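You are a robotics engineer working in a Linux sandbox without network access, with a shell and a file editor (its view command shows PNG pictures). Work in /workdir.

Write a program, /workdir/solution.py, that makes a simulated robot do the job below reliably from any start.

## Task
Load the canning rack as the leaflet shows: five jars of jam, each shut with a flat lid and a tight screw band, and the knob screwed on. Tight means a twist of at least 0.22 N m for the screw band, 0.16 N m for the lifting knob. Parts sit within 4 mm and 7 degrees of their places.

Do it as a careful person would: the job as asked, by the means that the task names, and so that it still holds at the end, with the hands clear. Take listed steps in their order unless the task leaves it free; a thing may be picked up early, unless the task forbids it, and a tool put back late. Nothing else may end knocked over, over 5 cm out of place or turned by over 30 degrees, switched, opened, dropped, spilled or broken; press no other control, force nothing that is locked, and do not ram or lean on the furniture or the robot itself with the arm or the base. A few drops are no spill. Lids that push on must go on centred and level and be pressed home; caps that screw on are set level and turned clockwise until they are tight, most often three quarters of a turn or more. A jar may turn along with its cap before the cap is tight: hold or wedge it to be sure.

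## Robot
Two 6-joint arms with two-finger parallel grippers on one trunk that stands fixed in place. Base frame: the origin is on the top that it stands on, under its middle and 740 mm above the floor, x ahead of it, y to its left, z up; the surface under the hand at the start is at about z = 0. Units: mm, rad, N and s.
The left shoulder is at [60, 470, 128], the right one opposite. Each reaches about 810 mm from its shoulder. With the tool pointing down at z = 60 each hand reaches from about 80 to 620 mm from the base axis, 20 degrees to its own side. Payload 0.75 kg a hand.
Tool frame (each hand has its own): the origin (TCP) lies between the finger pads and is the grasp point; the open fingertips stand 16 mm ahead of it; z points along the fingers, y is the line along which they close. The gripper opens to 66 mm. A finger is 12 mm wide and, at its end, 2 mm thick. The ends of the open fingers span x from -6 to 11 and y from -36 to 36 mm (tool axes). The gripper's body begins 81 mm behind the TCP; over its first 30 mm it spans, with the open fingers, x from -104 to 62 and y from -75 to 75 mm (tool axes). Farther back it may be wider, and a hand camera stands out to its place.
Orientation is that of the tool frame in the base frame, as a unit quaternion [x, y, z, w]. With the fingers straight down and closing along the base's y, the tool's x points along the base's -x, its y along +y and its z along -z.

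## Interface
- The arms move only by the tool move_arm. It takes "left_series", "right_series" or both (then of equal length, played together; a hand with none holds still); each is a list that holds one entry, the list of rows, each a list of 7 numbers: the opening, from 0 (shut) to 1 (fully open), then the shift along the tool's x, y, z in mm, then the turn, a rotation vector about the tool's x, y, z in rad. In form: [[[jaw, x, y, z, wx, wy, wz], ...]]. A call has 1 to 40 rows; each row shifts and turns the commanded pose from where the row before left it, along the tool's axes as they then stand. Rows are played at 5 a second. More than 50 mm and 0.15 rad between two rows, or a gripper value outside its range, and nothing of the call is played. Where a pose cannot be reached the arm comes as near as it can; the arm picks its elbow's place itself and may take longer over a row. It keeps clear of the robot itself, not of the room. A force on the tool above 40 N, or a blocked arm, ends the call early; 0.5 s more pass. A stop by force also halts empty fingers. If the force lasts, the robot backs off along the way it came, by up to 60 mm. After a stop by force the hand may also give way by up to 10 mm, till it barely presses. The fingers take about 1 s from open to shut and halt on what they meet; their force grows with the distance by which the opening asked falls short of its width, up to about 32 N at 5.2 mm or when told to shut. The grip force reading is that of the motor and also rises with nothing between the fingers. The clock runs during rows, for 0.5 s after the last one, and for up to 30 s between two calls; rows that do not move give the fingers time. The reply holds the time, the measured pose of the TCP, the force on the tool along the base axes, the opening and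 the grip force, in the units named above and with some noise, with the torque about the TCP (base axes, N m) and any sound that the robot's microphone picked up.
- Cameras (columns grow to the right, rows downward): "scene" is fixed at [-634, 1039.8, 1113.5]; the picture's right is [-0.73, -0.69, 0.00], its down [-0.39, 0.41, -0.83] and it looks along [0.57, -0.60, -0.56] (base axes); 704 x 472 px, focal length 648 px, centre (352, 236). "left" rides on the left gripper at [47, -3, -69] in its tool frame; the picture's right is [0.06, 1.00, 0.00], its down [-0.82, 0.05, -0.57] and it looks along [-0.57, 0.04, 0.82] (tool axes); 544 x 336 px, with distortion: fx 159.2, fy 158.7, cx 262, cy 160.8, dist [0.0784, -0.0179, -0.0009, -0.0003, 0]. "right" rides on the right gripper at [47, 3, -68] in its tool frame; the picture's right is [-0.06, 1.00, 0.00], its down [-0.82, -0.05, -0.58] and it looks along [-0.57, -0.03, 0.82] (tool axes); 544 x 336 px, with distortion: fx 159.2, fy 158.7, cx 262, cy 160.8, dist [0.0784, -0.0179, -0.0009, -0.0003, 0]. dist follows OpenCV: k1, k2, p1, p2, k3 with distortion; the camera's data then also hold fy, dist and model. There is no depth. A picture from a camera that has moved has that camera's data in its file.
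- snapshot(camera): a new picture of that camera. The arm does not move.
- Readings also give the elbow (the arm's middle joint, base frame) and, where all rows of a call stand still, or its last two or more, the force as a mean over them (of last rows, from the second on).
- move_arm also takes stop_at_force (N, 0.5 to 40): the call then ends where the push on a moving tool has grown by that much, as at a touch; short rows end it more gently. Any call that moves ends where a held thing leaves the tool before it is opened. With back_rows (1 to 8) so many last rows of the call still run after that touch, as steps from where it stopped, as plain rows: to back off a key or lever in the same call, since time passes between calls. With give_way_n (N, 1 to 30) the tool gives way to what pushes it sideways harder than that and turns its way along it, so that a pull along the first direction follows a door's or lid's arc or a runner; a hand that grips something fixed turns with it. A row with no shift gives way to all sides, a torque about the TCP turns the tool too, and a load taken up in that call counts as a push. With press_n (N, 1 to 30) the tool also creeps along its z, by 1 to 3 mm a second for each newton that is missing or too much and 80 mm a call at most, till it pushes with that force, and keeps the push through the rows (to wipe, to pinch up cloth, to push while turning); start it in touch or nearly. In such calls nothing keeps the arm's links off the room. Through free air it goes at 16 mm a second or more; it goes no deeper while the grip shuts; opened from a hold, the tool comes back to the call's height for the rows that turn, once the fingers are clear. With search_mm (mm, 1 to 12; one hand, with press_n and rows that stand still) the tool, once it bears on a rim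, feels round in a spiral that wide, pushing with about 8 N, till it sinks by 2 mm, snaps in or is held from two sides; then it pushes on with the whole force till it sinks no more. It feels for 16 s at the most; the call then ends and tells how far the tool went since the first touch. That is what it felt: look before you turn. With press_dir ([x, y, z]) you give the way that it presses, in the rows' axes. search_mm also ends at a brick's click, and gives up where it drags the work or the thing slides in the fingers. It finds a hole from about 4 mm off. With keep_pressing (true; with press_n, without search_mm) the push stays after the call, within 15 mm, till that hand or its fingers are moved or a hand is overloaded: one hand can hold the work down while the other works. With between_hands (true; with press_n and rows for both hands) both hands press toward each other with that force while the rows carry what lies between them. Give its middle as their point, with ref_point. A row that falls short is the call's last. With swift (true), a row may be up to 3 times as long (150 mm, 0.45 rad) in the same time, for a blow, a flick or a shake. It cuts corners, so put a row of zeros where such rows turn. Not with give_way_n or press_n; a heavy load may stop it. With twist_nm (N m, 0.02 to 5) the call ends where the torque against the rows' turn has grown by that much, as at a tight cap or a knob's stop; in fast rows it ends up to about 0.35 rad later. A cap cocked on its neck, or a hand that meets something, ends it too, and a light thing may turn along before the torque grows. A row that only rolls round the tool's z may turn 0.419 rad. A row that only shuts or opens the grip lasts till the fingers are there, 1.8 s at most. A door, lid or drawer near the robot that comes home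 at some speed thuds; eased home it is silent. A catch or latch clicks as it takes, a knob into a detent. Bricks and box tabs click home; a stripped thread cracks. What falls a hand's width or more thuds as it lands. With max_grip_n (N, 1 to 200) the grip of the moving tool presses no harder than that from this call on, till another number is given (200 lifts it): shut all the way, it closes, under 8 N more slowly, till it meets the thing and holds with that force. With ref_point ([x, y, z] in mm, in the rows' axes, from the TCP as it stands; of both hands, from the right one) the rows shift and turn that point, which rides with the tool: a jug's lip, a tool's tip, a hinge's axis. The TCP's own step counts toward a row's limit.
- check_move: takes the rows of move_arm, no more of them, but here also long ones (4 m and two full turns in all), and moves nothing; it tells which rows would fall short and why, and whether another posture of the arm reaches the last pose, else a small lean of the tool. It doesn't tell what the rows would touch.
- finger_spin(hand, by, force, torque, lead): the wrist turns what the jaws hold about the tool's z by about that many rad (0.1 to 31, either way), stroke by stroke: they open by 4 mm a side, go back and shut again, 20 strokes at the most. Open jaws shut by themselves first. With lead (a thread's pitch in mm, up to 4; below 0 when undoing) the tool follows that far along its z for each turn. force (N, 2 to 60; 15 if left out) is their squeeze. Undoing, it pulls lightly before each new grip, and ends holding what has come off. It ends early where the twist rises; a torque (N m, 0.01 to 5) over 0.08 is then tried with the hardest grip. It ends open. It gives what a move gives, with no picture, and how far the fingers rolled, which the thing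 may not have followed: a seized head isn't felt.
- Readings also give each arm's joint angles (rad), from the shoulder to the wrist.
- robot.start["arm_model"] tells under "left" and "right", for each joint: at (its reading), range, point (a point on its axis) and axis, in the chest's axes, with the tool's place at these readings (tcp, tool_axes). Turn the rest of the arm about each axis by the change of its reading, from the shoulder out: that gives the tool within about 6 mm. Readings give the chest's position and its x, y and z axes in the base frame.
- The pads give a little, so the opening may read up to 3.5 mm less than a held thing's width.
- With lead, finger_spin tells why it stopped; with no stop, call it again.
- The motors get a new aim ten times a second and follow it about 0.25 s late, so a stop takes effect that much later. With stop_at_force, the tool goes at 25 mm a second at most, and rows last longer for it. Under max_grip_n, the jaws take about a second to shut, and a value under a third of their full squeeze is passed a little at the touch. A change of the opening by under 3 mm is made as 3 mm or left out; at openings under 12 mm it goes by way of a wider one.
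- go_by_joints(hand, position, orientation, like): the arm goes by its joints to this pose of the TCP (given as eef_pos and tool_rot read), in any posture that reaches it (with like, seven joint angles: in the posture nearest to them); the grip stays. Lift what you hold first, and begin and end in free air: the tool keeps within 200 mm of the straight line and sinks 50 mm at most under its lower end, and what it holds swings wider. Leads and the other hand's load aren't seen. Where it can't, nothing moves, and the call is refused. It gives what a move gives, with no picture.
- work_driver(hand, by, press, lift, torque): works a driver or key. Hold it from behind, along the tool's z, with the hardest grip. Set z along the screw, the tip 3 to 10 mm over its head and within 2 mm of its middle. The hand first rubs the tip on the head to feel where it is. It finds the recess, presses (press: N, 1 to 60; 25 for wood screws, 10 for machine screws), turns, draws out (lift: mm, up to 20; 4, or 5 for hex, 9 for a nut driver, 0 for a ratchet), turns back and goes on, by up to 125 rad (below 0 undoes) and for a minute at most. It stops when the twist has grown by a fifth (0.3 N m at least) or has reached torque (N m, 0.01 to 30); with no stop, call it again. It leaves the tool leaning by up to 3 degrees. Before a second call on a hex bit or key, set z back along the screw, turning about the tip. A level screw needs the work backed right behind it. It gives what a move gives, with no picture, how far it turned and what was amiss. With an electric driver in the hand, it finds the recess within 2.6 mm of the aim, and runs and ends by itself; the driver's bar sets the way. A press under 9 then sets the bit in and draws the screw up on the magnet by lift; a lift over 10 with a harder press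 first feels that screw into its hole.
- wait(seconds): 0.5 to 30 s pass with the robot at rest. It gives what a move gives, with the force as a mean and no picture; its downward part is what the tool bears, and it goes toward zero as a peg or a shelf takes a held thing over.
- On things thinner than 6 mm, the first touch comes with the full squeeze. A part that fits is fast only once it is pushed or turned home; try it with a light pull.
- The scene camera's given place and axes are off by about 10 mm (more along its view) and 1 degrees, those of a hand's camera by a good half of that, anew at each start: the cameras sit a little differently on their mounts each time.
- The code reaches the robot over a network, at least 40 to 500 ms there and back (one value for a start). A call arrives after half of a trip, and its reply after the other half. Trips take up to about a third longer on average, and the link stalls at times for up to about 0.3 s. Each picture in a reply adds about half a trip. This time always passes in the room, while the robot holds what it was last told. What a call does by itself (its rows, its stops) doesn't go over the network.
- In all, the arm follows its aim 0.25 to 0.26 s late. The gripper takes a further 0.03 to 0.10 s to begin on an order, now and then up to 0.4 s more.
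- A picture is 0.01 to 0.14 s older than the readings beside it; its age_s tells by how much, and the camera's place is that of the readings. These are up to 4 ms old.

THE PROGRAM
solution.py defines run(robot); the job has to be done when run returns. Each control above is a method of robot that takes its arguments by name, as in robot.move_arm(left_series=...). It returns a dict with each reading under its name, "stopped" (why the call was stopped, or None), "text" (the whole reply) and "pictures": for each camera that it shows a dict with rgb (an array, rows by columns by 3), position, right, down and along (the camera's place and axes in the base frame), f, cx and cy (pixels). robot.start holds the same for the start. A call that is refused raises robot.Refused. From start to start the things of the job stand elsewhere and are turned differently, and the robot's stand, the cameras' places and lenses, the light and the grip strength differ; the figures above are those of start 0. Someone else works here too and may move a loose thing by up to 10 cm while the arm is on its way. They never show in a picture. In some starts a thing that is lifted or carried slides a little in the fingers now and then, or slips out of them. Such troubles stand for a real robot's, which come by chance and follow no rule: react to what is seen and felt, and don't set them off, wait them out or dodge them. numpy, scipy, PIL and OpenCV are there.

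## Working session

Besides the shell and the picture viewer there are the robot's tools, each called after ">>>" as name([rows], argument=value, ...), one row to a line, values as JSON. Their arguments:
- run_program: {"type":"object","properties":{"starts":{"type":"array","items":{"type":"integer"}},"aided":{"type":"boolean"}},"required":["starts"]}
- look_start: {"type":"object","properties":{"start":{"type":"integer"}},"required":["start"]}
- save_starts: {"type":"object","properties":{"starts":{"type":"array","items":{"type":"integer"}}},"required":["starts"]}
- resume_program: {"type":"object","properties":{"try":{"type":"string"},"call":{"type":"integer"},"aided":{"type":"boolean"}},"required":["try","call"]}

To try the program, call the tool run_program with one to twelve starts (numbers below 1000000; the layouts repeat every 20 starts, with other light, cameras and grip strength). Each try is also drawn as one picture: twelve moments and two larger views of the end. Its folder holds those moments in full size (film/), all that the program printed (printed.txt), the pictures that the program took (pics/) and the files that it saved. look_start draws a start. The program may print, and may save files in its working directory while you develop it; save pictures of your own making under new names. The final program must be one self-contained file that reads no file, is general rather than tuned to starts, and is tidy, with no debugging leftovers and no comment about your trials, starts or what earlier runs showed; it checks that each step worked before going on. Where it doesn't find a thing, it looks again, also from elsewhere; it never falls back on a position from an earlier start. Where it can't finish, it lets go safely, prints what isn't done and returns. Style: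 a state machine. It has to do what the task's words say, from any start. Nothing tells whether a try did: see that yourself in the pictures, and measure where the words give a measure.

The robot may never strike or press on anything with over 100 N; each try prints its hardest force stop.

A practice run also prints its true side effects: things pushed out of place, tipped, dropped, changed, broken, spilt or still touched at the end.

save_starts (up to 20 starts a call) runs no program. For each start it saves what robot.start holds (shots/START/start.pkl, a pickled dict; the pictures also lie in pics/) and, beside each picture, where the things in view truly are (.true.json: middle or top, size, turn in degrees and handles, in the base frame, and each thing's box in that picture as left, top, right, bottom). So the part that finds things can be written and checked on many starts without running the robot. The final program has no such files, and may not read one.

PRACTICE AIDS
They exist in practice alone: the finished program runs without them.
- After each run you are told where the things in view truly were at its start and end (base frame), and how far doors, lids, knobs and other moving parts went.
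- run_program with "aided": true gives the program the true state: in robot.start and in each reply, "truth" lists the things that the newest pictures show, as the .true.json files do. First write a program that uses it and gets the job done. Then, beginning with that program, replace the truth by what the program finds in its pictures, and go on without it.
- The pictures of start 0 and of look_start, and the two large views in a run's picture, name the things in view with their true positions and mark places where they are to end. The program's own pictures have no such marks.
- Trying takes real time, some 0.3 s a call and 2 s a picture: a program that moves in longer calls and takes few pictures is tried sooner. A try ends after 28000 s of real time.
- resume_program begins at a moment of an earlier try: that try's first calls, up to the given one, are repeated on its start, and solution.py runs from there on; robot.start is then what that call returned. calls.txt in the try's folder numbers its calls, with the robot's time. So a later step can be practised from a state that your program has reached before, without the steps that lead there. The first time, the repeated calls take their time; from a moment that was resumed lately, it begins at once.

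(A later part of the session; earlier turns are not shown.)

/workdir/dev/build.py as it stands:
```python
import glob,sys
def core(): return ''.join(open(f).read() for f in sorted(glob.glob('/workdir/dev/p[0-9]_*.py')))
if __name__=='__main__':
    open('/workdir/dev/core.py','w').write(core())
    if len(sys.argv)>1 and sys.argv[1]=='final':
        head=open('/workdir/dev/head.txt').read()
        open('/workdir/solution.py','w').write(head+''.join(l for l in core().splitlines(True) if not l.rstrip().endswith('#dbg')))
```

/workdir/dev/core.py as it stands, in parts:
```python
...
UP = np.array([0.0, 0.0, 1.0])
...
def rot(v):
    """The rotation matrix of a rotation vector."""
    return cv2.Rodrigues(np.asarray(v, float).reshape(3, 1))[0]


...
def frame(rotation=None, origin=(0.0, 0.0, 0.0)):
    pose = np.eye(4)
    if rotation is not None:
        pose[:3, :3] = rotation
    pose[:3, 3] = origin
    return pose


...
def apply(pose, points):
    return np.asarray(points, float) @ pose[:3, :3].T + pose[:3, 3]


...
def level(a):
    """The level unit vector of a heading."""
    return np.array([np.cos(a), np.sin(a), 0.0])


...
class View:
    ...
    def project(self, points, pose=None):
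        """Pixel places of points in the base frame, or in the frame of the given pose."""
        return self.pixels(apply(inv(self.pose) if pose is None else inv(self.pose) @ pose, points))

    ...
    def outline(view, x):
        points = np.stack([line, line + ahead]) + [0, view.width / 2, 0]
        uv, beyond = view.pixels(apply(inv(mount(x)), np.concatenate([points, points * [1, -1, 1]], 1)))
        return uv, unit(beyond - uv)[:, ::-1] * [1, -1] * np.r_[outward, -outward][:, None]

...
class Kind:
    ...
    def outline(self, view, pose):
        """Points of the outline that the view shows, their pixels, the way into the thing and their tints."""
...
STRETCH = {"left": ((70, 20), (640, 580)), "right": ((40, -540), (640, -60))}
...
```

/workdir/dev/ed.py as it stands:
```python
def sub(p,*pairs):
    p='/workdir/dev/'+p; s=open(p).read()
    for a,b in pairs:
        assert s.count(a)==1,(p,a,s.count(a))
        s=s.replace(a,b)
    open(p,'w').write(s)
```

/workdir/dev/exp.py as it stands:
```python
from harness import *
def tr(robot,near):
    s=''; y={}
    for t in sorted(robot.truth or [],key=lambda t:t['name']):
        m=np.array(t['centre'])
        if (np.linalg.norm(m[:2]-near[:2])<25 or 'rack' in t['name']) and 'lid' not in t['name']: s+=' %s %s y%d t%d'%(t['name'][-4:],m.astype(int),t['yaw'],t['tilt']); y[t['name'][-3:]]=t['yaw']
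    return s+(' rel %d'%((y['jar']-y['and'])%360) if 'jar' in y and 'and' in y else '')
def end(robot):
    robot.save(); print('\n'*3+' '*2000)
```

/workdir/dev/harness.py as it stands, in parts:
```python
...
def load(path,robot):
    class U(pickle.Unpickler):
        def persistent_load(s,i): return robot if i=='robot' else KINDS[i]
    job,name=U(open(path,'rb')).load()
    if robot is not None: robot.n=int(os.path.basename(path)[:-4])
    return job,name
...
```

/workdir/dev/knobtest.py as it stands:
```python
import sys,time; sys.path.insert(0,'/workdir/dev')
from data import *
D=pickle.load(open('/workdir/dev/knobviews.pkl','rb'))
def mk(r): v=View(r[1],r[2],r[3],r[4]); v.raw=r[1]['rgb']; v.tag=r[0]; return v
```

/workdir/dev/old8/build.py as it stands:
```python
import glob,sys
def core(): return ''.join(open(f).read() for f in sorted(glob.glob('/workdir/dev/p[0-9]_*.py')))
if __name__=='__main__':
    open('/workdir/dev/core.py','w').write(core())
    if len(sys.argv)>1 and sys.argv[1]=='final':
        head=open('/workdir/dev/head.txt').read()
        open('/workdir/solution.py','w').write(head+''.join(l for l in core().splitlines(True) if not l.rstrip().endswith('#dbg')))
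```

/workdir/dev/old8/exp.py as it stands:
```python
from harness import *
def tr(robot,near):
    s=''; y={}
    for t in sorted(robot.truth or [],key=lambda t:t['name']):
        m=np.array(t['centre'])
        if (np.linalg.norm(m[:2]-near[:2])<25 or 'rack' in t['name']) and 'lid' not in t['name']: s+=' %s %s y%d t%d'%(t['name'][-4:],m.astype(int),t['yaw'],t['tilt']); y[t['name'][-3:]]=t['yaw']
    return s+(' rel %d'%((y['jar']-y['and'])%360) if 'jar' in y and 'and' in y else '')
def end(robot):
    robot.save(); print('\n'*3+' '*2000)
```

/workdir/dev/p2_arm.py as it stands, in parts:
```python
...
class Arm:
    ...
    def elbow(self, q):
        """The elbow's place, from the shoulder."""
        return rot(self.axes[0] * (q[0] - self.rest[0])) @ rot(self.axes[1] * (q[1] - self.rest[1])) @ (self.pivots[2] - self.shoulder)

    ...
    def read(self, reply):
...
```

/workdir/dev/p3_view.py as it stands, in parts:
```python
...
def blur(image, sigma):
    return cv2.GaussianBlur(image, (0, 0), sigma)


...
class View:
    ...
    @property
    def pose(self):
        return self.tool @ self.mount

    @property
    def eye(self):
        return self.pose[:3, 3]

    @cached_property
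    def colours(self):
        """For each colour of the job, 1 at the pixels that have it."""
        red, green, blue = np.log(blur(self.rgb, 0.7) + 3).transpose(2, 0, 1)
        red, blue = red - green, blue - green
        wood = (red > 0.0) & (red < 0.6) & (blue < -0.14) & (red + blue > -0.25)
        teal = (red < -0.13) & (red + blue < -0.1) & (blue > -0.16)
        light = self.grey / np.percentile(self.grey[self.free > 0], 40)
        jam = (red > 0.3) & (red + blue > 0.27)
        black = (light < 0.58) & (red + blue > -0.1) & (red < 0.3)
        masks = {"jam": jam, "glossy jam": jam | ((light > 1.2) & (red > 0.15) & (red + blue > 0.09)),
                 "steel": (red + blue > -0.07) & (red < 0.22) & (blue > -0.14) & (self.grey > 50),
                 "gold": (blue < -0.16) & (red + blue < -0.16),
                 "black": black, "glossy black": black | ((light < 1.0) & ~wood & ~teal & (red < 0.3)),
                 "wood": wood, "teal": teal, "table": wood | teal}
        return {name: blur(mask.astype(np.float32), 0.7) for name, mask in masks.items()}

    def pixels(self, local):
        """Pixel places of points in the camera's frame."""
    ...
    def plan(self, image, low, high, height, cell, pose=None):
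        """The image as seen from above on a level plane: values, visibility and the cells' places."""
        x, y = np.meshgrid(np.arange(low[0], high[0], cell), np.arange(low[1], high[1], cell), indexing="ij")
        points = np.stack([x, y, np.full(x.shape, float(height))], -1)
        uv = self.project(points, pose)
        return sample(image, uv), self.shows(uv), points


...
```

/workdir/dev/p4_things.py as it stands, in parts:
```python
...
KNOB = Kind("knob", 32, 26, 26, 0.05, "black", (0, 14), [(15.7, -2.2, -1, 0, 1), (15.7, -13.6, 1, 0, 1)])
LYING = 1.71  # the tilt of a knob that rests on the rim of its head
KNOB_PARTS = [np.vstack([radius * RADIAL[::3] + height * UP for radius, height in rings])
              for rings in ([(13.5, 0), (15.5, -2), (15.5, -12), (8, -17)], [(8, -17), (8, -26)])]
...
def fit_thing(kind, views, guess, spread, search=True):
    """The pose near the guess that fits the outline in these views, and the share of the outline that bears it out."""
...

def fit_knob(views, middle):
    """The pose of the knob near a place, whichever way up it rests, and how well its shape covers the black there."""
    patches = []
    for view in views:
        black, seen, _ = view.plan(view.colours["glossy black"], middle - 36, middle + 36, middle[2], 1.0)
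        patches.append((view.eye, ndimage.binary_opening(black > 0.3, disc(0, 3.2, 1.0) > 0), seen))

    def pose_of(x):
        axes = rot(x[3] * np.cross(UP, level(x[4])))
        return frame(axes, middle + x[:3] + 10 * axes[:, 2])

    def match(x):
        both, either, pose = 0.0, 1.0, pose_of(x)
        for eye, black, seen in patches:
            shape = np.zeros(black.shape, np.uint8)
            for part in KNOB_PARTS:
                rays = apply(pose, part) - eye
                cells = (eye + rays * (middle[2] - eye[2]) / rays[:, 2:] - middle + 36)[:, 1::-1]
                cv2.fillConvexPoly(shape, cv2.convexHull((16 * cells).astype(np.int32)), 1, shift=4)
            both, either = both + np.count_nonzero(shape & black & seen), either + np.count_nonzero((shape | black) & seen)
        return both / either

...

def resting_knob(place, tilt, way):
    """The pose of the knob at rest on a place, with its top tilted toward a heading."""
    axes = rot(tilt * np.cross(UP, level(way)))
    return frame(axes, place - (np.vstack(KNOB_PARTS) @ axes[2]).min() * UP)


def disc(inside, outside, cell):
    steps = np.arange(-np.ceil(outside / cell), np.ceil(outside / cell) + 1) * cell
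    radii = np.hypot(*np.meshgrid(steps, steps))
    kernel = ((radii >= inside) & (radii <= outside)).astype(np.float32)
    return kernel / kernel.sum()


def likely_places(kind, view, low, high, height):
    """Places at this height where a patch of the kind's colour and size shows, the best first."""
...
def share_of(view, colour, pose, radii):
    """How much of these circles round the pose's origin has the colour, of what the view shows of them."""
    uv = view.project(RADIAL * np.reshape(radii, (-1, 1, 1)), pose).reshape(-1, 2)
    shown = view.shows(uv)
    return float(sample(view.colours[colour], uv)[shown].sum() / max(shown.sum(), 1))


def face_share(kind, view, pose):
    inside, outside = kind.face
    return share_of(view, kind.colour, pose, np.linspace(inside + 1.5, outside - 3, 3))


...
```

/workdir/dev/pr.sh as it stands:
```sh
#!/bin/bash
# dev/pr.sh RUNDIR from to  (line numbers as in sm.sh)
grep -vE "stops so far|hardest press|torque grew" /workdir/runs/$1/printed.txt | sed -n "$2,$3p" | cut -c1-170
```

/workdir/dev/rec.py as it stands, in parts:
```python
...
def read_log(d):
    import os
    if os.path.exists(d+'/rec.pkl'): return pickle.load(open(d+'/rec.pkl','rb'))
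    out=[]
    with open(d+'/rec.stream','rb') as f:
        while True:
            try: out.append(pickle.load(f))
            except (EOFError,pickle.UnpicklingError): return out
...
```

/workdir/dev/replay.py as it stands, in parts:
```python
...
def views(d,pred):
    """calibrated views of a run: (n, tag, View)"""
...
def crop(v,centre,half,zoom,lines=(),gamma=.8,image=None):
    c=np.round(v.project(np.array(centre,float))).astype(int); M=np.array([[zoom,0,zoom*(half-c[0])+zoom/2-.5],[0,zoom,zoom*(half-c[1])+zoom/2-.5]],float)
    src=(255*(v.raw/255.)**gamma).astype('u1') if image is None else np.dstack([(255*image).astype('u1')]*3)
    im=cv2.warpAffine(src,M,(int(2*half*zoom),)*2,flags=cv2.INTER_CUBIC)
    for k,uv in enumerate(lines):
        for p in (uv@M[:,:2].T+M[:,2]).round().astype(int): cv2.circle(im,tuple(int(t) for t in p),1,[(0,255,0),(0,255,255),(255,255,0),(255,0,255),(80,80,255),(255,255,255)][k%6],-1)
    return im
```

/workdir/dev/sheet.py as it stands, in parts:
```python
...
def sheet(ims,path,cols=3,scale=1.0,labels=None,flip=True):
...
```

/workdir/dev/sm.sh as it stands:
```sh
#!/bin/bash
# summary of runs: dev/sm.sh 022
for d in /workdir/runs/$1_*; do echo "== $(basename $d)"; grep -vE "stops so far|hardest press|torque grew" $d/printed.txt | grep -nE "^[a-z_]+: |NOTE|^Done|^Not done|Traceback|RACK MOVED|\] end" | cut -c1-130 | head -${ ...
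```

```bash
cd /workdir; python3 - <<'E'
import sys; sys.path.insert(0,'dev')
from ed import sub
sub('p3_view.py',('''    @cached_property
    def colours(self):
        """For each colour of the job, 1 at the pixels that have it."""
        red, green, blue = np.log(blur(self.rgb, 0.7) + 3).transpose(2, 0, 1)
        red, blue = red - green, blue - green
''','''    @cached_property
    def hues(self):
        """How much redder and how much bluer than green each pixel is."""
        red, green, blue = np.log(blur(self.rgb, 0.7) + 3).transpose(2, 0, 1)
        return red - green, blue - green

    @cached_property
    def colours(self):
        """For each colour of the job, 1 at the pixels that have it."""
        red, blue = self.hues
'''),
('''        black = (light < 0.58) & (red + blue > -0.1) & (red < 0.3)
''',''),
('''                 "black": black, "glossy black": black | ((light < 1.0) & ~wood & ~teal & (red < 0.3)),
                 "wood": wood, "teal": teal, "table": wood | teal}''','''                 "black": (light < 0.58) & (red + blue > -0.1) & (red < 0.3),
                 "wood": wood, "table": wood | teal}'''))
sub('p4_things.py',('''def fit_knob(views, middle):
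    """The pose of the knob near a place, whichever way up it rests, and how well its shape covers the black there."""
    patches = []
    for view in views:
        black, seen, _ = view.plan(view.colours["glossy black"], middle - 36, middle + 36, middle[2], 1.0)
        patches.append((view.eye, ndimage.binary_opening(black > 0.3, disc(0, 3.2, 1.0) > 0), seen))
''','''def odd_patch(view, middle):
    """Seen from above round a place: the cells that are neither wood nor mat, and those that show.

    Glare and the light's colour change the mat's hue, so it is told by being greener than the middle.
    """
    layers = np.dstack([view.hues[0], view.colours["wood"], view.colours["black"]])
    layers, seen, points = view.plan(layers, middle - 36, middle + 36, middle[2], 1.0)
    red, odd, radii = blur(layers[..., 0], 1.2), seen & (layers[..., 1] < 0.5), np.linalg.norm(points - middle, axis=2)
    own, about = red[odd & (radii < 14) & (layers[..., 2] > 0.5)], red[odd & (radii > 24)]
    if len(own) > 20 and len(about) > 60 and np.median(about) < np.median(own) - 0.06:
        odd &= red > (np.median(about) + np.median(own)) / 2
    return ndimage.binary_opening(odd, disc(0, 3.2, 1.0) > 0), seen & (radii < 36)


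def fit_knob(views, middle):
    """The pose of the knob near a place, whichever way up it rests, and how well its shape covers what is there."""
    patches = [(view.eye, *odd_patch(view, middle)) for view in views]
'''))
E
sed -i 's/for eye, black, seen in patches/for eye, odd, seen in patches/; s/np.zeros(black.shape, np.uint8)/np.zeros(odd.shape, np.uint8)/; s/np.count_nonzero(shape & black & seen), either + np.count_nonzero((shape | black) & seen)/np.count_nonzero(shape \& odd \& seen), either + np.count_nonzero((shape | odd) \& seen)/' dev/p4_things.py; python3 dev/build.py; grep -n "odd" dev/p4_things.py | tail -4
cat >> dev/knobtest.py <<'E'
KP={0:(500,-399),1:(431,-323),2:(510,-383),3:(482,-306),4:(454,-325),5:(481,-349),6:(501,-378),7:(456,-290),8:(458,-380),9:(503,-359),10:(509,-335),11:(329,-274),12:(408,-384),13:(449,-386),14:(335,-368),15:(454,-262),16:(433,-272),17:(416,-339),18:(463,-387),19:(460,-385)}
def kp(key):
    s=int(key[1:] if key[0]=='s' else key.split('start')[1]); return [np.array(KP[s%20],float)]+([np.array([446,-302.])] if s==1005 else [np.array([292,-236.]),np.array([367,-292.])] if s in(40,100) else [])
E
cat > dev/kt1.py <<'E'
from knobtest import *
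rows=[];miss=[]
for key,(k,R) in D.items():
    for i,r in enumerate(R):
        v=mk(r); hit=False
        for p in likely_places(KNOB,v,*STRETCH['right'],KNOB.top):
            if np.hypot(p[0]-60,p[1]+470)<140: continue
            pose,q=fit_knob([v],p-6*UP); true=min(np.linalg.norm(p[:2]-x) for x in kp(key))<18; hit|=true
            f=frame(origin=p)
            rows.append((key,i,v.tag,true,p,q,face_share(KNOB,v,f),share_of(v,'table',f,16+np.array([10,18])),np.linalg.norm(v.eye-p)))
pickle.dump(rows,open('/workdir/dev/kt1.pkl','wb'))
T=np.array([r[5:] for r in rows if r[3]]); F=np.array([r[5:] for r in rows if not r[3]])
print(len(T),len(F)); print('true',np.percentile(T,[0,2,5,10,25,50],axis=0)); print('false',np.percentile(F,[50,90,95,98,99,100],axis=0))
print([(r[0],r[1],r[2],round(r[5],2),round(r[6],2),round(r[7],2),int(r[8])) for r in rows if r[3] and r[5]<0.68])
print([(r[0],r[1],r[4][:2].tolist(),round(r[5],2),round(r[6],2),round(r[7],2)) for r in rows if not r[3] and r[5]>0.62])
E
cd dev; time python3 kt1.py
```

```text
120:    patches = [(view.eye, *odd_patch(view, middle)) for view in views]
128:        for eye, odd, seen in patches:
129:            shape = np.zeros(odd.shape, np.uint8)
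134:            both, either = both + np.count_nonzero(shape & odd & seen), either + np.count_nonzero((shape | odd) & seen)
282 518
true [[  0.18   0.48   0.49 105.12]
 [  0.42   0.6    0.61 116.09]
 [  0.47   0.65   0.63 124.03]
 [  0.55   0.79   0.65 134.5 ]
 [  0.67   0.96   0.81 188.06]
 [  0.79   0.99   0.96 243.62]]
false [[  0.44   0.73   0.17 367.27]
 [  0.66   0.98   0.6  561.5 ]
 [  0.76   1.     0.72 584.02]
 [  0.83   1.     0.86 596.73]
 [  0.89   1.     0.92 605.8 ]
 [  0.94   1.     1.   613.88]]
[('s20', 4, 'survey', np.float64(0.54), 0.97, 0.98, 500), ('s20', 5, 'survey', np.float64(0.66), 0.99, 0.96, 372), ('s20', 9, 'look', np.float64(0.5), 0.51, 1.0, 301), ('s22', 4, 'survey', np.float64(0.47), 0.98, 0.97, 497), ('s24', 4, 'survey', np.float64(0.64), 0.99, 0.75, 454), ('s24', 9, 'look', np.float64(0.59), 1.0, 0.78, 313), ('s24', 10, 'near', np.float64(0.66), 0.92, 0.66, 289), ('s24', 12, 'near', np.float64(0.61), 1.0, 0.61, 259), ('s26', 4, 'survey', np.float64(0.6), 0.99, 0.94, 497), ('s27', 2, 'survey', np.float64(0.47), 1.0, 0.78, 515), ('s27', 7, 'look', np.float64(0.66), 1.0, 0.85, 388), ('s27', 9, 'look', np.float64(0.18), 0.76, 0.78, 347), ('s28', 4, 'survey', np.float64(0.47), 0.9, 0.71, 481), ('s28', 7, 'look', np.float64(0.39), 1.0, 0.64, 341), ('s28', 8, 'near', np.float64(0.5), 0.97, 0.58, 308), ('s30', 2, 'survey', np.float64(0.49), 0.98, 0.83, 571), ('s30', 4, 'survey', np.float64(0.54), 1.0, 0.95, 498), ('s31', 0, 'start', np.float64(0.53), 0.99, 0.8, 349), ('s31', 1, 'survey', np.float64(0.63), 0.77, 0.65, 352), ('s31', 10, 'near', np.float64(0.55), 0.9, 0.85, 230), ('s33', 4, 'survey', np.float64(0.47), 0.86, 0.71, 477), ('s33', 5, 'survey', np.float64(0.66), 0.99, 0.87, 353), ('s33', 7, 'look', np.float64(0.44), 0.99, 0.67, 346), ('s33',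 8, 'near', np.float64(0.5), 0.99, 0.59, 316), ('s33', 12, 'near', np.float64(0.64), 0.97, 0.86, 226), ('s34', 4, 'survey', np.float64(0.5), 0.99, 0.87, 389), ('s34', 10, 'near', np.float64(0.56), 0.98, 0.86, 225), ('s35', 2, 'survey', np.float64(0.68), 0.9, 0.49, 500), ('s36', 0, 'start', np.float64(0.63), 1.0, 0.66, 367), ('s36', 2, 'survey', np.float64(0.45), 0.99, 0.68, 477), ('s36', 4, 'survey', np.float64(0.56), 0.99, 0.92, 429), ('s36', 10, 'near', np.float64(0.56), 0.89, 0.8, 225), ('s37', 0, 'start', np.float64(0.57), 1.0, 0.84, 387), ('s37', 4, 'survey', np.float64(0.41), 0.99, 0.73, 436), ('s37', 9, 'look', np.float64(0.62), 0.82, 0.67, 351), ('s37', 12, 'near', np.float64(0.56), 0.98, 0.79, 227), ('s38', 0, 'start', np.float64(0.59), 0.8, 0.89, 441), ('s38', 4, 'survey', np.float64(0.45), 0.97, 0.98, 485), ('s39', 1, 'survey', np.float64(0.62), 0.97, 0.8, 442), ('s39', 4, 'survey', np.float64(0.58), 0.99, 1.0, 458), ('017_start1005', 7, 'pick', np.float64(0.61), 0.9, 0.75, 158), ('017_start1005', 8, 'find', np.float64(0.58), 0.97, 0.83, 422), ('017_start1005', 11, 'pick', np.float64(0.66), 0.98, 0.65, 152), ('017_start62', 5, 'find', np.float64(0.55), 0.99, 0.97, 463), ('017_start63', 5, 'find', np.float64(0.64), 0.99, 0.95, 433), ('017_start71', 1, 'fetch_rack', np.float64(0.61), 0.99, 0.89, 340), ('020_start40', 5, 'find', np.float64(0.43), 0.97, 0.99, 479), ('020_start40', 6, 'find', np.float64(0.64), 1.0, 0.97, 366), ('020_start40', 7, 'find', np.float64(0.61), 0.98, 0.98, 316), ('020_start40', 8, 'find', np.float64(0.53), 0.83, 0.98, 198), ('020_start40', 10, 'examine_knob', np.float64(0.67), 0.78, 0.99, 142), ('020_start40', 11, 'examine_knob', np.float64(0.55), 0.88, 0.99, 129), ('020_start67', 2, 'fetch_rack', np.float64(0.58), 1.0, 0.79, 463), ('022_start100',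 5, 'find', np.float64(0.46), 0.97, 0.99, 475), ('022_start100', 6, 'find', np.float64(0.57), 0.82, 0.98, 186), ('022_start100', 9, 'examine_knob', np.float64(0.54), 0.86, 0.98, 121), ('022_start100', 10, 'find', np.float64(0.62), 0.69, 1.0, 187), ('022_start100', 12, 'examine_knob', np.float64(0.59), 0.69, 1.0, 135), ('022_start107', 2, 'fetch_rack', np.float64(0.55), 0.97, 0.8, 461), ('022_start107', 9, 'find', np.float64(0.64), 0.9, 0.7, 197), ('022_start107', 13, 'find', np.float64(0.63), 0.85, 0.71, 203), ('022_start107', 16, 'find', np.float64(0.67), 0.58, 0.63, 189), ('022_start107', 17, 'find', np.float64(0.63), 0.89, 0.7, 199), ('022_start107', 20, 'find', np.float64(0.66), 0.7, 0.63, 189), ('022_start107', 21, 'find', np.float64(0.64), 0.88, 0.67, 198), ('022_start111', 1, 'fetch_rack', np.float64(0.61), 0.97, 0.86, 338), ('022_start112', 8, 'find', np.float64(0.53), 0.51, 0.84, 222), ('022_start112', 9, 'find', np.float64(0.45), 0.63, 0.79, 237), ('022_start112', 13, 'find', np.float64(0.4), 0.61, 0.77, 237), ('022_start112', 16, 'find', np.float64(0.43), 0.61, 0.8, 227), ('022_start112', 17, 'find', np.float64(0.3), 0.64, 0.73, 241), ('022_start112', 21, 'find', np.float64(0.34), 0.61, 0.76, 240), ('022_start119', 5, 'find', np.float64(0.58), 1.0, 1.0, 436)]
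[('s20', 9, [304.0, -252.0], np.float64(0.78), 0.32, 0.72), ('s20', 12, [602.0, -150.0], np.float64(0.63), 0.81, 0.16), ('s21', 3, [282.0, -412.0], np.float64(0.68), 0.86, 0.56), ('s21', 7, [466.0, -496.0], np.float64(0.87), 0.94, 0.76), ('s21', 8, [388.0, -436.0], np.float64(0.89), 0.77, 0.89), ('s21', 14, [566.0, -148.0], np.float64(0.66), 0.7, 0.0), ('s21', 14, [538.0, -538.0], np.float64(0.8), 0.41, 0.87), ('s24', 0, [304.0, -322.0], np.float64(0.77), 0.72, 0.69), ('s24', 1, [298.0, -320.0], np.float64(0.8), 0.39, 0.66), ('s24', 2, [378.0, -194.0], np.float64(0.63), 0.61, 0.5), ('s24', 3, [300.0, -322.0], np.float64(0.8), 0.64, 0.61), ('s25', 3, [370.0, -514.0], np.float64(0.72), 0.99, 0.61), ('s27', 1, [470.0, -196.0], np.float64(0.65), 0.48, 0.32), ('s27', 2, [404.0, -196.0], np.float64(0.75), 0.53, 0.71), ('s28', 2, [442.0, -230.0], np.float64(0.73), 0.56, 0.68), ('s28', 2, [438.0, -250.0], np.float64(0.69), 0.57, 0.5), ('s28', 5, [284.0, -388.0], np.float64(0.78), 0.38, 0.92), ('s29', 3, [312.0, -426.0], np.float64(0.7), 0.98, 0.56), ('s29', 3, [560.0, -76.0], np.float64(0.94), 0.62, 0.01), ('s31', 3, [326.0, -524.0], np.float64(0.79), 0.78, 0.64), ('s34', 1, [202.0, -320.0], np.float64(0.92), 0.69, 1.0), ('s36', 0, [450.0, -314.0], np.float64(0.77), 0.86, 0.3), ('s36', 0, [412.0, -324.0], np.float64(0.73), 0.59, 0.58), ('s37', 0, [278.0, -330.0], np.float64(0.73), 0.72, 0.66), ('s37', 1, [274.0, -322.0], np.float64(0.81), 0.64, 0.66), ('s37', 3, [268.0, -320.0], np.float64(0.77), 0.57, 0.58), ('s37', 9, [270.0, -330.0], np.float64(0.65), 0.6, 0.58), ('s38', 3, [372.0, -504.0], np.float64(0.76), 0.99, 0.7), ('017_start1001', 6, [252.0, -230.0], np.float64(0.79), 0.67, 0.55), ('017_start1001', 7, [334.0, -326.0], np.float64(0.71), 0.34, 0.44), ('017_start1001', 8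, [228.0, -296.0], np.float64(0.65), 0.67, 0.54), ('017_start1005', 6, [280.0, -240.0], np.float64(0.9), 0.61, 0.73), ('017_start1005', 7, [360.0, -344.0], np.float64(0.65), 0.67, 0.44), ('017_start1005', 9, [260.0, -362.0], np.float64(0.66), 0.78, 0.47), ('017_start1005', 9, [376.0, -348.0], np.float64(0.66), 0.63, 0.85), ('017_start1005', 10, [280.0, -238.0], np.float64(0.86), 0.64, 0.91), ('017_start1005', 10, [384.0, -256.0], np.float64(0.74), 0.71, 0.53), ('017_start1005', 11, [332.0, -142.0], np.float64(0.63), 0.8, 0.58), ('017_start1005', 11, [280.0, -238.0], np.float64(0.87), 0.64, 0.86), ('017_start62', 8, [554.0, -252.0], np.float64(0.89), 0.71, 0.65), ('017_start62', 8, [516.0, -342.0], np.float64(0.77), 0.99, 0.61), ('017_start63', 7, [556.0, -242.0], np.float64(0.87), 0.91, 0.4), ('017_start71', 6, [264.0, -106.0], np.float64(0.65), 0.75, 0.11), ('017_start71', 7, [234.0, -138.0], np.float64(0.64), 0.79, 0.26), ('017_start71', 7, [266.0, -120.0], np.float64(0.76), 0.67, 0.11), ('017_start71', 8, [348.0, -272.0], np.float64(0.72), 0.99, 0.58), ('017_start74', 6, [294.0, -118.0], np.float64(0.65), 0.83, 0.36), ('020_start40', 10, [544.0, -290.0], np.float64(0.75), 0.69, 0.6), ('020_start40', 15, [218.0, -140.0], np.float64(0.65), 0.24, 0.44), ('020_start67', 2, [408.0, -194.0], np.float64(0.84), 0.74, 0.72), ('020_start67', 5, [248.0, -140.0], np.float64(0.79), 0.94, 0.13), ('020_start67', 7, [532.0, -246.0], np.float64(0.67), 0.99, 0.04), ('020_start67', 7, [506.0, -264.0], np.float64(0.76), 0.75, 0.55), ('022_start100', 5, [252.0, -104.0], np.float64(0.62), 0.55, 0.22), ('022_start107', 2, [408.0, -196.0], np.float64(0.71), 0.57, 0.72), ('022_start107', 9, [320.0, -98.0], np.float64(0.65), 0.76, 0.42), ('022_start107', 10, [318.0, -92.0], np.float64(0.63), 0.89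, 0.47), ('022_start107', 12, [330.0, -90.0], np.float64(0.67), 0.72, 0.55), ('022_start111', 2, [408.0, -208.0], np.float64(0.79), 0.55, 0.6), ('022_start111', 5, [264.0, -106.0], np.float64(0.7), 0.67, 0.09), ('022_start111', 8, [238.0, -138.0], np.float64(0.71), 0.71, 0.32), ('022_start111', 9, [240.0, -136.0], np.float64(0.66), 0.74, 0.33), ('022_start111', 10, [348.0, -274.0], np.float64(0.71), 0.98, 0.53), ('022_start112', 6, [546.0, -204.0], np.float64(0.63), 0.68, 0.27), ('022_start112', 6, [510.0, -338.0], np.float64(0.67), 0.71, 0.6), ('022_start112', 10, [512.0, -338.0], np.float64(0.64), 0.7, 0.59), ('022_start112', 14, [610.0, -294.0], np.float64(0.65), 0.9, 0.38), ('022_start114', 11, [322.0, -178.0], np.float64(0.91), 0.77, 0.86), ('022_start119', 8, [490.0, -302.0], np.float64(0.76), 0.69, 0.63), ('022_start119', 10, [534.0, -266.0], np.float64(0.63), 1.0, 0.0), ('022_start119', 13, [490.0, -300.0], np.float64(0.77), 0.69, 0.63)]
real	2m55.917s
user	2m52.309s
sys	0m1.458s
```

```bash
cd /workdir/dev; cat > kt2.py <<'E'
from knobtest import *
ims=[];lab=[]
for key,I in (('020_start40',(8,9,10,11)),('022_start100',(6,7,8,9,10,12)),('022_start107',(9,16)),('022_start112',(8,9,17)),('s33',(7,)),('s31',(10,)),('s28',(8,))):
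    for i in I:
        v=mk(D[key][1][i]); x=min(kp(key),key=lambda x:np.linalg.norm(v.project(np.r_[x,20])-[262,220])); m=np.r_[x,20.]
        rgb=v.plan(v.rgb,m-36,m+36,20,1.0)[0]; odd,seen=odd_patch(v,m); b=v.plan(v.colours['black'],m-36,m+36,20,1.0)[0]
        a=np.hstack([(255*(rgb/255)**.6).astype('u1'),np.dstack([255*odd*seen,255*b,80*seen]).astype('u1')]); ims.append(cv2.resize(a,None,fx=1.7,fy=1.7)); lab.append('%s %d'%(key[-3:],i))
sheet(ims,'/workdir/v/a.png',6,1.0,labels=lab)
E
python3 kt2.py
```

```text
(no output)
```

View /workdir/v/a.png

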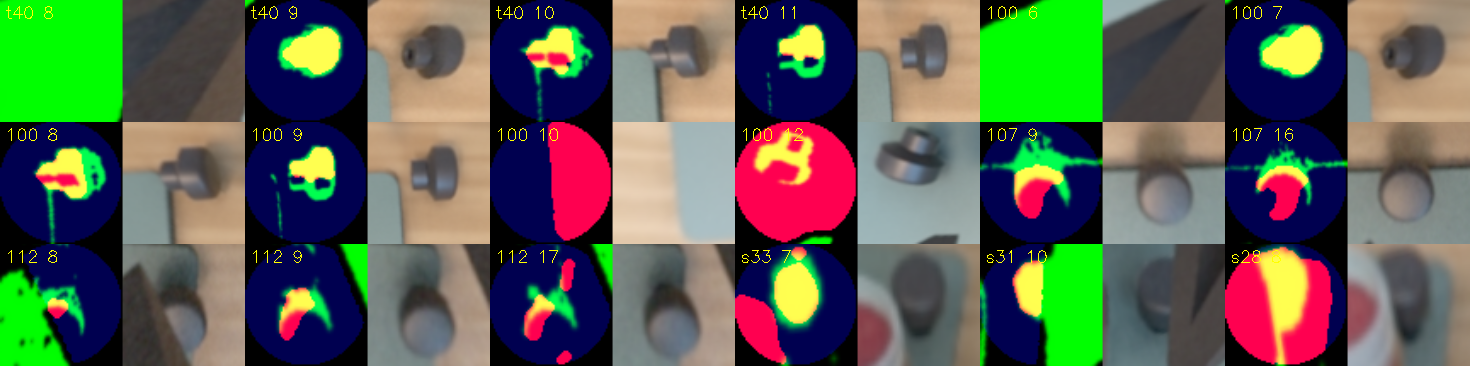

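```bash
cd /workdir; python3 - <<'E'
import sys,re; sys.path.insert(0,'dev')
p='/workdir/dev/p4_things.py'; s=open(p).read()
a=s.index('def odd_patch'); b=s.index('def resting_knob')
s=s[:a]+'''def dark_edges(view, middle):
    """Seen from above round a place: cells whose sum over a shape is the length of its outline that is dark within."""
    shade, seen, _ = view.plan(np.log(view.grey + 5), middle - 36, middle + 36, middle[2], 1.0)
    slopes = np.array(np.gradient(blur(shade, 1.2))) * seen
    slopes /= np.linalg.norm(slopes, axis=0) + 0.03
    return np.gradient(slopes[0], axis=0) + np.gradient(slopes[1], axis=1)


def fit_knob(views, middle):
    """The pose of the knob near a place, whichever way up it rests, and the share of its outline that shows there."""
    patches = [(view.eye, dark_edges(view, middle)) for view in views]

    def pose_of(x):
        axes = rot(x[3] * np.cross(UP, level(x[4])))
        return frame(axes, middle + x[:3] + 10 * axes[:, 2])

    def match(x):
        shares, pose = [], pose_of(x)
        for eye, edges in patches:
            shape = np.zeros(edges.shape, np.uint8)
            for part in KNOB_PARTS:
                rays = apply(pose, part) - eye
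                cells = (eye + rays * (middle[2] - eye[2]) / rays[:, 2:] - middle + 36)[:, 1::-1]
                cv2.fillConvexPoly(shape, cv2.convexHull((16 * cells).astype(np.int32)), 1, shift=4)
            shares.append(edges[shape > 0].sum() / (3.8 * np.sqrt(shape.sum() + 50)))
        return np.mean(shares)

    draws, fits = np.random.default_rng(0), []
    for tilt, way in [(0, 0), (np.pi, 0), *product((1.1, LYING), np.arange(0, 6, np.pi / 4))]:
        x, spread = np.array([0, 0, 0, tilt, way]), np.array([5, 5, 4 * (len(views) > 1), 0, 0.4])
        for width in np.geomspace(1, 0.1, 4 if len(views) == 1 else 24):
            x = max([x, *(x + width * spread * draws.normal(size=(30, 5)))], key=match)
        fits.append((pose_of(x), match(x) - 0.01 * tilt))
    return max(fits, key=lambda f: f[1])


'''+s[b:]
open(p,'w').write(s)
E
python3 dev/build.py; cd dev; cat > kt3.py <<'E'
from knobtest import *
for key,(k,R) in D.items():
    I=[i for i,r in enumerate(R) if r[0]=='examine_knob']; groups=[]
    for i in I:
        if groups and groups[-1][-1]==i-1: groups[-1].append(i)
        else: groups.append([i])
    for g in groups:
        V=[mk(R[i]) for i in g]; x=min(kp(key),key=lambda x:np.linalg.norm(V[-1].tool[:2,3]-x))
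        for off in ((0,0),(4,-3)):
            P,q=fit_knob(V,np.r_[x+off,19]); print(key[-8:],len(V),P[:3,3].round(1),P[:3,2],'%.2f'%q,end=' | ')
        print('outline %.2f'%fit_thing(KNOB,V,frame(origin=[*x,30]),[4,4,5,.02,.02])[1])
E
python3 kt3.py
sed -i '/^print(\[/d' kt1.py; cat >> kt1.py <<'E'
for lo,hi in ((0,260),(260,400),(400,700)):
    print(lo,hi,'true',np.percentile(T[(T[:,3]>lo)&(T[:,3]<hi),0],[0,5,10,25,50]),'false',np.percentile(F[(F[:,3]>lo)&(F[:,3]<hi)&(F[:,2]>0.45),0],[50,75,90,95,100]))
E
python3 kt1.py | tail -3
```

```text
_start40 3 [ 506.4 -414.    14.6] [ 0.1  -0.98 -0.14] 0.78 | _start40 3 [ 506.1 -413.5   14. ] [ 0.09 -0.99 -0.14] 0.78 | outline 0.37
_start40 2 [ 284.5 -244.7   21.7] [-0.66 -0.73 -0.14] 0.76 | _start40 2 [ 284.5 -244.8   21.9] [-0.65 -0.75 -0.14] 0.76 | outline 0.53
_start67 3 [ 454.7 -290.1   33.9] [0. 0. 1.] 0.76 | _start67 3 [ 454.5 -290.2   33.8] [0. 0. 1.] 0.76 | outline 0.86
start100 3 [ 506.8 -414.3   13.8] [ 0.11 -0.98 -0.14] 0.78 | start100 3 [ 506.4 -413.7   13.7] [ 0.09 -0.99 -0.14] 0.78 | outline 0.40
start100 3 [ 372.2 -287.8   22.1] [-0.88  0.46 -0.14] 0.74 | start100 3 [ 372.2 -287.8   22.6] [-0.88  0.46 -0.14] 0.78 | outline 0.37
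start111 3 [ 327.3 -273.2   33.2] [0. 0. 1.] 0.75 | start111 3 [ 327.3 -273.2   33.7] [0. 0. 1.] 0.75 | outline 0.84
start114 3 [ 334.  -365.9   35.5] [0. 0. 1.] 0.72 | start114 3 [ 334.  -366.4   35.4] [0. 0. 1.] 0.72 | outline 0.82
start119 3 [ 463.2 -387.9   23.2] [0. 0. 1.] 0.79 | start119 3 [ 463.1 -387.8   23.1] [0. 0. 1.] 0.79 | outline 0.98
start119 3 [ 463.2 -387.8   22.8] [0. 0. 1.] 0.79 | start119 3 [ 463.4 -387.7   22.8] [0. 0. 1.] 0.79 | outline 0.98
0 260 true [0.3  0.46 0.55 0.66 0.72] false [0.41 0.43 0.47 0.48 0.52]
260 400 true [0.26 0.41 0.5  0.69 0.73] false [0.4  0.44 0.51 0.54 0.63]
400 700 true [0.28 0.46 0.52 0.71 0.76] false [0.29 0.32 0.35 0.36 0.43]
```

```bash
cd /workdir/dev; python3 - <<'E'
import pickle,numpy as np
rows=pickle.load(open('kt1.pkl','rb'))
print([(r[0][-6:],r[4][:2].tolist(),float(round(r[5],2)),round(r[7],2)) for r in rows if not r[3] and r[5]>0.52])
E
cd ..; dev/pr.sh 022_start111 68 100; python3 - <<'E'
import sys; sys.path.insert(0,'/workdir/dev')
from replay import *
job,_=load(sorted(glob.glob('/workdir/runs/022_start111/ck/*.pkl'))[-1],None); h=job.right
print(h.shoulder, np.degrees(h.offsets))
for name,k,r in read_log('/workdir/runs/022_start111')[1:]:
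    if 'time' in r:
        h.read(r); e=h.elbow(h.q+h.offsets)
        if 146<k['n']<160 or (e[0]<0 and e[1]<-35): print(k['n'],k['tag'],h.pose[:3,3].round(),h.pose[:3,2],'elbow',e.round(),r['right_elbow'], 'LEANT' if 'leant' in r['text'] else '')
E
```

```text
[('s21', [626.0, -118.0], 0.55, 0.0), ('s25', [624.0, -222.0], 0.53, 0.2), ('s32', [634.0, -72.0], 0.62, 0.23), ('s37', [276.0, -344.0], 0.52, 0.66), ('s39', [434.0, -370.0], 0.58, 0.8), ('tart62', [248.0, -82.0], 0.58, 0.22), ('tart63', [222.0, -90.0], 0.53, 0.08), ('tart71', [264.0, -106.0], 0.53, 0.11), ('tart71', [222.0, -64.0], 0.58, 0.06), ('tart71', [256.0, -88.0], 0.61, 0.36), ('tart74', [174.0, -70.0], 0.52, 0.08), ('tart74', [250.0, -106.0], 0.62, 0.21), ('tart74', [222.0, -82.0], 0.53, 0.05), ('tart40', [152.0, -92.0], 0.63, 0.19), ('tart67', [254.0, -206.0], 0.54, 0.63), ('art100', [294.0, -102.0], 0.57, 0.36), ('art107', [442.0, -276.0], 0.63, 0.7)]
    at [-1.99 -0.33 -1.47] [-0.    0.01  0.01]
    held [  1.8  -0.  -16.3] [ 0.04  0.01 -1.  ] 0.83 was [  1.4   0.  -15.7] [ 0.  0. -1.] 53.5
[131] place jar 1 t=188
    held [  2.1   0.1 -16.8] [ 0.03 -0.   -1.  ] 0.73 was [  1.8  -0.  -16.3] [ 0.04  0.01 -1.  ] 53.5
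    rack 46 29 [ 0.55 -0.05 -0.15  0.    0.    0.  ]
      inch [ 0.28 -0.08 -0.13]
      down 16.0 [-1.24  0.92 14.24] [-4.5, -5.4, -0.7]
      down 7.0 [-1.19  0.29  6.1 ] [-4.0, -5.9, 0.4]
      down -2.0 [-0.29  0.74 -0.18] [-3.9, -4.3, 5.7]
[141] inspect jar 1 t=205
    placed [272.9 -63.7  73. ] [ 0.32 -0.9   1.05 -0.02  0.01] 0.90 1.00 jam 0.784
[142] plan jar 1 t=205
[142] find jar 4 t=205
    guess [ 198.55 -330.62   75.42] [ 0.01 -0.02  1.  ] -0.08 0.7883618512606712
[144] pick jar 4 t=210
    near [ 195.2 -332.    72.8] [-0.41 -0.3   0.86] 0.60 1.00 -0.4
    near [ 192.6 -332.7   73.6] [-0.55 -0.28  0.79] 0.61 1.00 -0.4
    near [ 191.9 -331.7   71. ] [-0.75 -0.17  0.65] 0.76 1.00 -0.4
    NOTE 151 the right upper arm leant on something, up to 45 N
    NOTE 151 stopped in row 4 (right hand): the arm was blocked (upper arm on something outside); the commanded pose is now the measured one
pick: the right arm stopped on its way: stopped in row 4 (right hand): the arm was blocked (upper arm on something outside); the commanded pose is now the measured one
    TROUBLE
[151] recover jar 4 t=216
    NOTE 152 the right upper arm leant on something, up to 4 N
    NOTE 154 the right upper arm leant on something, up to 7 N
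    NOTE 155 the right upper arm leant on something, up to 24 N
[155] plan jar 4 t=221
[155] find jar 4 t=221
    guess [ 330.49 -363.     70.37] [ 0.06 -0.35  0.93] 0.0 0.3766948731783925
[157] pick jar 4 t=223
    near [ 330.  -363.7   69.5] [ 0.06 -0.36  0.93] 0.97 1.00 0.0
      inch [-0.61  0.65 -0.65]
      inch [-0.46 -0.22 -0.51]
[  60.  -470.   127.9] [ 0.18 -0.06  0.39  0.14  0.96  2.27]
143 find [ 197. -330.  169.] [-0.14 -0.14 -0.98] elbow [-41. -42. 300.] [20.0, -510.9, 428.1] 
145 pick [ 189. -339.  121.] [-0.14 -0.11 -0.98] elbow [-43. -42. 300.] [16.8, -512.0, 428.0] 
147 pick [ 185. -339.  117.] [-0.17 -0.2  -0.96] elbow [-27. -29. 303.] [33.0, -499.1, 431.1] 
149 pick [ 175. -340.  118.] [-0.07 -0.29 -0.95] elbow [-26. -38. 302.] [34.0, -507.9, 430.0] 
151 pick [ 177. -342.  107.] [ 0.08 -0.23 -0.97] elbow [-36. -62. 297.] [24.0, -532.0, 425.9] LEANT
152 recover [ 176. -341.  107.] [ 0.08 -0.23 -0.97] elbow [-36. -62. 297.] [23.9, -531.1, 426.0] LEANT
153 recover [ 177. -341.  107.] [ 0.08 -0.23 -0.97] elbow [-35. -62. 297.] [25.1, -530.9, 426.0] 
154 recover [ 177. -339.  109.] [ 0.09 -0.23 -0.97] elbow [-35. -62. 297.] [25.1, -532.0, 425.9] LEANT
155 recover [ 178. -335.  150.] [-0.04 -0.35 -0.93] elbow [-23. -37. 303.] [37.0, -507.0, 430.8] LEANT
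156 find [ 330. -365.  165.] [ 0.  0. -1.] elbow [ -2.  -1. 306.] [58.0, -471.0, 434.0] 
158 pick [ 335. -380.  116.] [-0.07  0.36 -0.93] elbow [ 21.   1. 305.] [81.2, -468.8, 432.8] 
183 find [ 180. -249.  229.] [-0.   -0.01 -1.  ] elbow [-23. -41. 302.] [38.1, -511.0, 430.0] 
185 find [ 199. -332.  170.] [-0.22  0.32 -0.92] elbow [-88. -36. 291.] [-27.9, -505.1, 419.1] 
```

```bash
cd /workdir; python3 - <<'E'
import sys; sys.path.insert(0,'/workdir/dev')
from replay import *
job,V=views('022_start111',lambda k:143<k['n']<151 or 185<k['n']<190)
ims=[]
for v in V:
    g=frame(origin=[198.5,-330.6,74]); P,q=fit_thing(JAR,[v],g,[2.5,2.5,2.5,.07,.07]); P2,q2=fit_thing(JAR,[v],g,[2.5,2.5,2.5,.01,.01])
    print(v.n,P[:3,3],P[:3,2],'%.2f'%q,P2[:3,3],'%.2f'%q2,v.eye.round())
    ims.append(crop(v,g[:3,3]-10*UP,70,2,[JAR.outline(v,P2)[1]]))
sheet(ims,'/workdir/v/a.png',6,1.0)
E
```

```text
144 [ 195.93 -331.     78.4 ] [-0.05 -0.01  1.  ] 0.88 [ 198.25 -329.77   72.57] 0.79 [ 174. -345.  239.]
146 [ 198.31 -330.15   72.6 ] [ 0. -0.  1.] 0.92 [ 198.29 -330.16   72.63] 0.91 [ 162. -350.  190.]
148 [ 198.33 -330.17   72.84] [ 0.01 -0.01  1.  ] 0.90 [ 198.35 -330.1    72.72] 0.89 [ 161. -344.  188.]
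150 [ 198.34 -330.18   73.28] [0.02 0.   1.  ] 0.95 [ 198.39 -330.16   73.03] 0.95 [ 144. -340.  187.]
186 [ 197.62 -329.68   74.05] [ 0.03 -0.01  1.  ] 0.97 [ 197.63 -329.78   74.31] 0.96 [ 230. -385.  213.]
188 [ 197.17 -329.83   73.62] [ 0.01 -0.01  1.  ] 0.92 [ 197.21 -329.88   73.73] 0.91 [ 235. -387.  160.]
```

View /workdir/v/a.png

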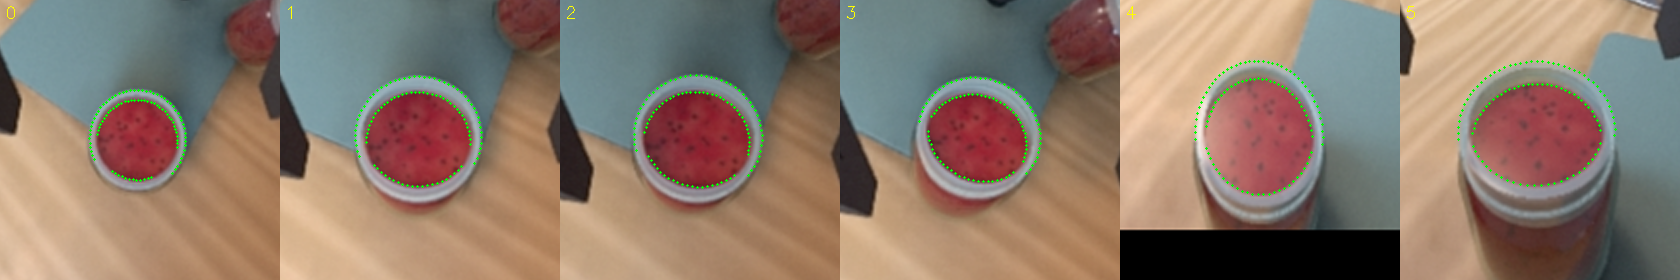

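```bash
cd /workdir; dev/pr.sh 022_start114 208 232; echo; dev/pr.sh 022_start119 1 20; echo; dev/pr.sh 022_start119 398 446; echo; dev/pr.sh 022_start107 300 318; echo; dev/pr.sh 022_start112 74 90
```

```text
[314] find band 4 t=524
    guess [213.9  256.65  22.24] [-0.01  0.01  1.  ] 0.4 -0.9458654566425284
[316] pick band 4 t=528
    near [213.7 254.   21.9] [-0.   -0.01  1.  ] 0.97 1.00 0.4
      inch [-0.25  1.57 -1.77]
      inch [ 0.38 -1.   -0.49]
      inch [-0.92  1.13 -1.12]
      inch [ 0.75 -0.71 -0.36]
    at [ 0.8  -0.69  0.54] [-0.02  0.01  0.02]
    held [-1.  -0.1  5.3] [-0.39 -0.03 -0.92] 0.92 was [-1.   0.   5.8] [-0.4  -0.02 -0.92] 55.2
[327] place band 4 t=544
    held [-1.1 -0.1  5.4] [-0.39 -0.02 -0.92] 0.89 was [-1.  -0.1  5.3] [-0.39 -0.03 -0.92] 55.2
    rack 0 5 [0. 0. 0. 0. 0. 0.]
place: the rack doesn't show
    TROUBLE
[330] recover band 4 t=550
      inch [-0.11 -0.12  0.39]
      down 3.2 [-1.65  0.74  2.65] [-0.3, 1.3, 4.6]
      down -1.5 [-0.92  0.    0.43] [-6.0, 5.7, 14.6]
[339] inspect band 4 t=569
    placed [ 201.8 -116.1   81.4] [-3.78  3.4  -1.35 -0.04  0.15] 0.43 0.02 jam 0.000
    badly [ 201.4 -114.    83.5] [-4.21  5.55  0.77 -0.06  0.19] 0.40 0.02
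    placed [ 201.7 -114.4   82.6] [-3.88  5.08 -0.2   0.07  0.04] 0.40 0.00 jam 0.000
    badly [ 200.4 -113.7   82.4] [-5.25  5.76 -0.41 -0.    0.03] 0.40 0.00
    placed [ 201.3 -117.5   82.8] [-4.36  1.97  0.03  0.03  0.11] 0.33 0.03 jam 0.000

[0] fit_cameras   t=0
[12] fit_arms   t=12
    offsets [ 0.52  0.24 -0.5  -0.03 -2.3   6.06  1.92  0.75 -0.26 -6.7  -0.59 -2.98] 239.3579303849051 10 [317.32 -61.83   0.  ]
fit_arms: the sightings of the rack don't agree
    TROUBLE
[34] recover   t=57
[36] fit_arms   t=60
    offsets [ 0.8   0.08 -0.21 -0.01 -2.44  6.    2.2   0.35  0.25 -6.7  -0.71 -3.09] 242.78775359248075 10 [314.2  -62.44   0.  ]
fit_arms: the sightings of the rack don't agree
    TROUBLE
[58] recover   t=107
[60] fit_arms   t=110
    offsets [ 0.5   0.3  -0.57 -0.02 -2.28  6.05  1.88  0.71 -0.2  -6.71 -0.65 -3.04] 239.3922226935548 10 [317.41 -61.97   0.  ]
fit_arms: the sightings of the rack don't agree
    TROUBLE
[82] recover   t=157
[84] fit_arms   t=159
    offsets [ 0.53  0.26 -0.5  -0.03 -2.36  6.    1.9   0.7  -0.19 -6.73 -0.61 -2.88] 1.2915851908647866 10 [317.33 -62.21   0.  ]
[106] fetch_rack   t=206
    rack 145 96 [ 0.52 -1.01 -0.62 -0.    0.   -0.  ]

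      twist 0.43 0.40
      twist 0.63 0.54
[684] plan band 0 t=1136
[684] tighten band 3 t=1136
    hands (np.float64(8.51365273865955), 'right', np.float64(-2.2999999999999994))
    holder [-1.19 -0.7   1.07  0.   -0.   -0.  ]
    holder 53.6 [-1.35 -0.26  0.39  0.    0.    0.  ]
    band [-1.74  1.19  0.54  0.02 -0.01] 0.87
      twist 0.19 0.12
      twist 0.34 0.21
      twist 0.42 0.26
      twist 0.50 0.32
      twist 0.48 0.49
      twist 0.42 0.22
      twist 0.49 0.35
      twist 0.40 0.14
      twist 0.35 0.13
      twist 0.33 0.15
      twist 0.50 0.41
      twist 0.55 0.28
tighten: a band didn't come tight
    TROUBLE
[713] recover band 3 t=1186
[716] plan band 3 t=1192
[716] run_down band 3 t=1192
    look band [136.2 -61.3  75.5] [-0.46  2.12 -6.01 -0.    0.  ] 0.81 1.00
    sweep 0.7979590737778366 3.4000000000000004
    stroke True 55.4 0.15 [ 1.34 -1.61 -2.71]
    stroke True 56.3 0.20 [-0.01 -1.04 -1.97]
    stroke True 55.4 0.13 [ 0.22 -0.64 -1.51]
    after [136.9 -62.7  75.6] [ 0.7  -1.41  0.16  0.01 -0.01] 0.87
[736] plan band 3 t=1230
[736] tighten band 3 t=1230
    hands (np.float64(8.472109080554096), 'right', np.float64(-2.2999999999999994))
    holder [ 1.39  1.63 -0.89 -0.    0.   -0.  ]
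    holder 54.2 [ 1.16  1.99 -0.83  0.    0.   -0.  ]
    band [-2.29  1.67  0.55  0.01 -0.03] 0.83
      twist 0.17 0.21
      twist 0.31 0.24
      twist 0.43 0.29
      twist 0.50 0.43
      twist 0.50 0.53
      twist 0.32 0.31
      twist 0.49 0.25
      twist 0.34 0.12
      twist 0.50 0.31
      twist 0.45 0.15
      twist 0.59 0.31
      twist 0.64 0.52

[431] inspect band 1 t=629
    placed [255.7   4.9  79.5] [ 0.72 -2.1  -2.2  -0.06 -0.02] 0.77 0.99 jam 0.000
[432] plan band 1 t=629
[432] find band 2 t=629
    guess [216.74 394.9   19.03] [-0.1   0.16  0.98] -0.16 -0.44732447522764074
[434] pick band 2 t=634
    near [216.8 393.3  19. ] [-0.09  0.19  0.98] 0.94 1.00 0.0
    near [216.9 393.   19.2] [-0.1   0.18  0.98] 0.95 1.00 0.0
pick: the left arm stopped on its way: it fell short
    TROUBLE
[439] recover band 2 t=639
[443] plan band 2 t=645
[443] find band 2 t=645
    guess [216.41 394.63  19.66] [-0.1   0.16  0.98] -0.16 -0.44956865318599865
[447] pick band 2 t=652
    near [217.  394.1  19.2] [-0.1   0.18  0.98] 0.93 0.99 0.0
    near [217.3 393.9  19.3] [-0.09  0.17  0.98] 0.87 1.00 0.0
      inch [-1.49  0.52 -0.75]
      inch [-0.65  0.3  -0.16]

    placed [272.1 -63.6  73.5] [-0.33 -1.48  1.49 -0.04  0.01] 0.94 1.00 jam 0.735
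[136] plan jar 0 t=241
[136] find jar 3 t=241
    guess [ 192.56 -366.19   74.33] [ 0.01 -0.01  1.  ] -0.08 0.2639843446311031
[138] pick jar 3 t=247
    near [ 189.8 -366.    72.8] [-0.27 -0.04  0.96] 0.59 1.00 -0.4
pick: the jar isn't where it was seen
    TROUBLE
[140] recover jar 3 t=250
[144] plan jar 3 t=257
[144] find jar 3 t=257
    guess [ 191.7  -365.9    73.29] [ 0.01 -0.01  1.  ] -0.16 0.4685224822831514
[146] pick jar 3 t=259
    near [ 188.6 -366.2   75.4] [-0.34 -0.09  0.94] 0.80 1.00 -0.48
      inch [ 0.48 -1.02 -0.  ]
      inch [-0.75  0.28  0.33]
      inch [-0.65 -0.49  0.1 ]
```

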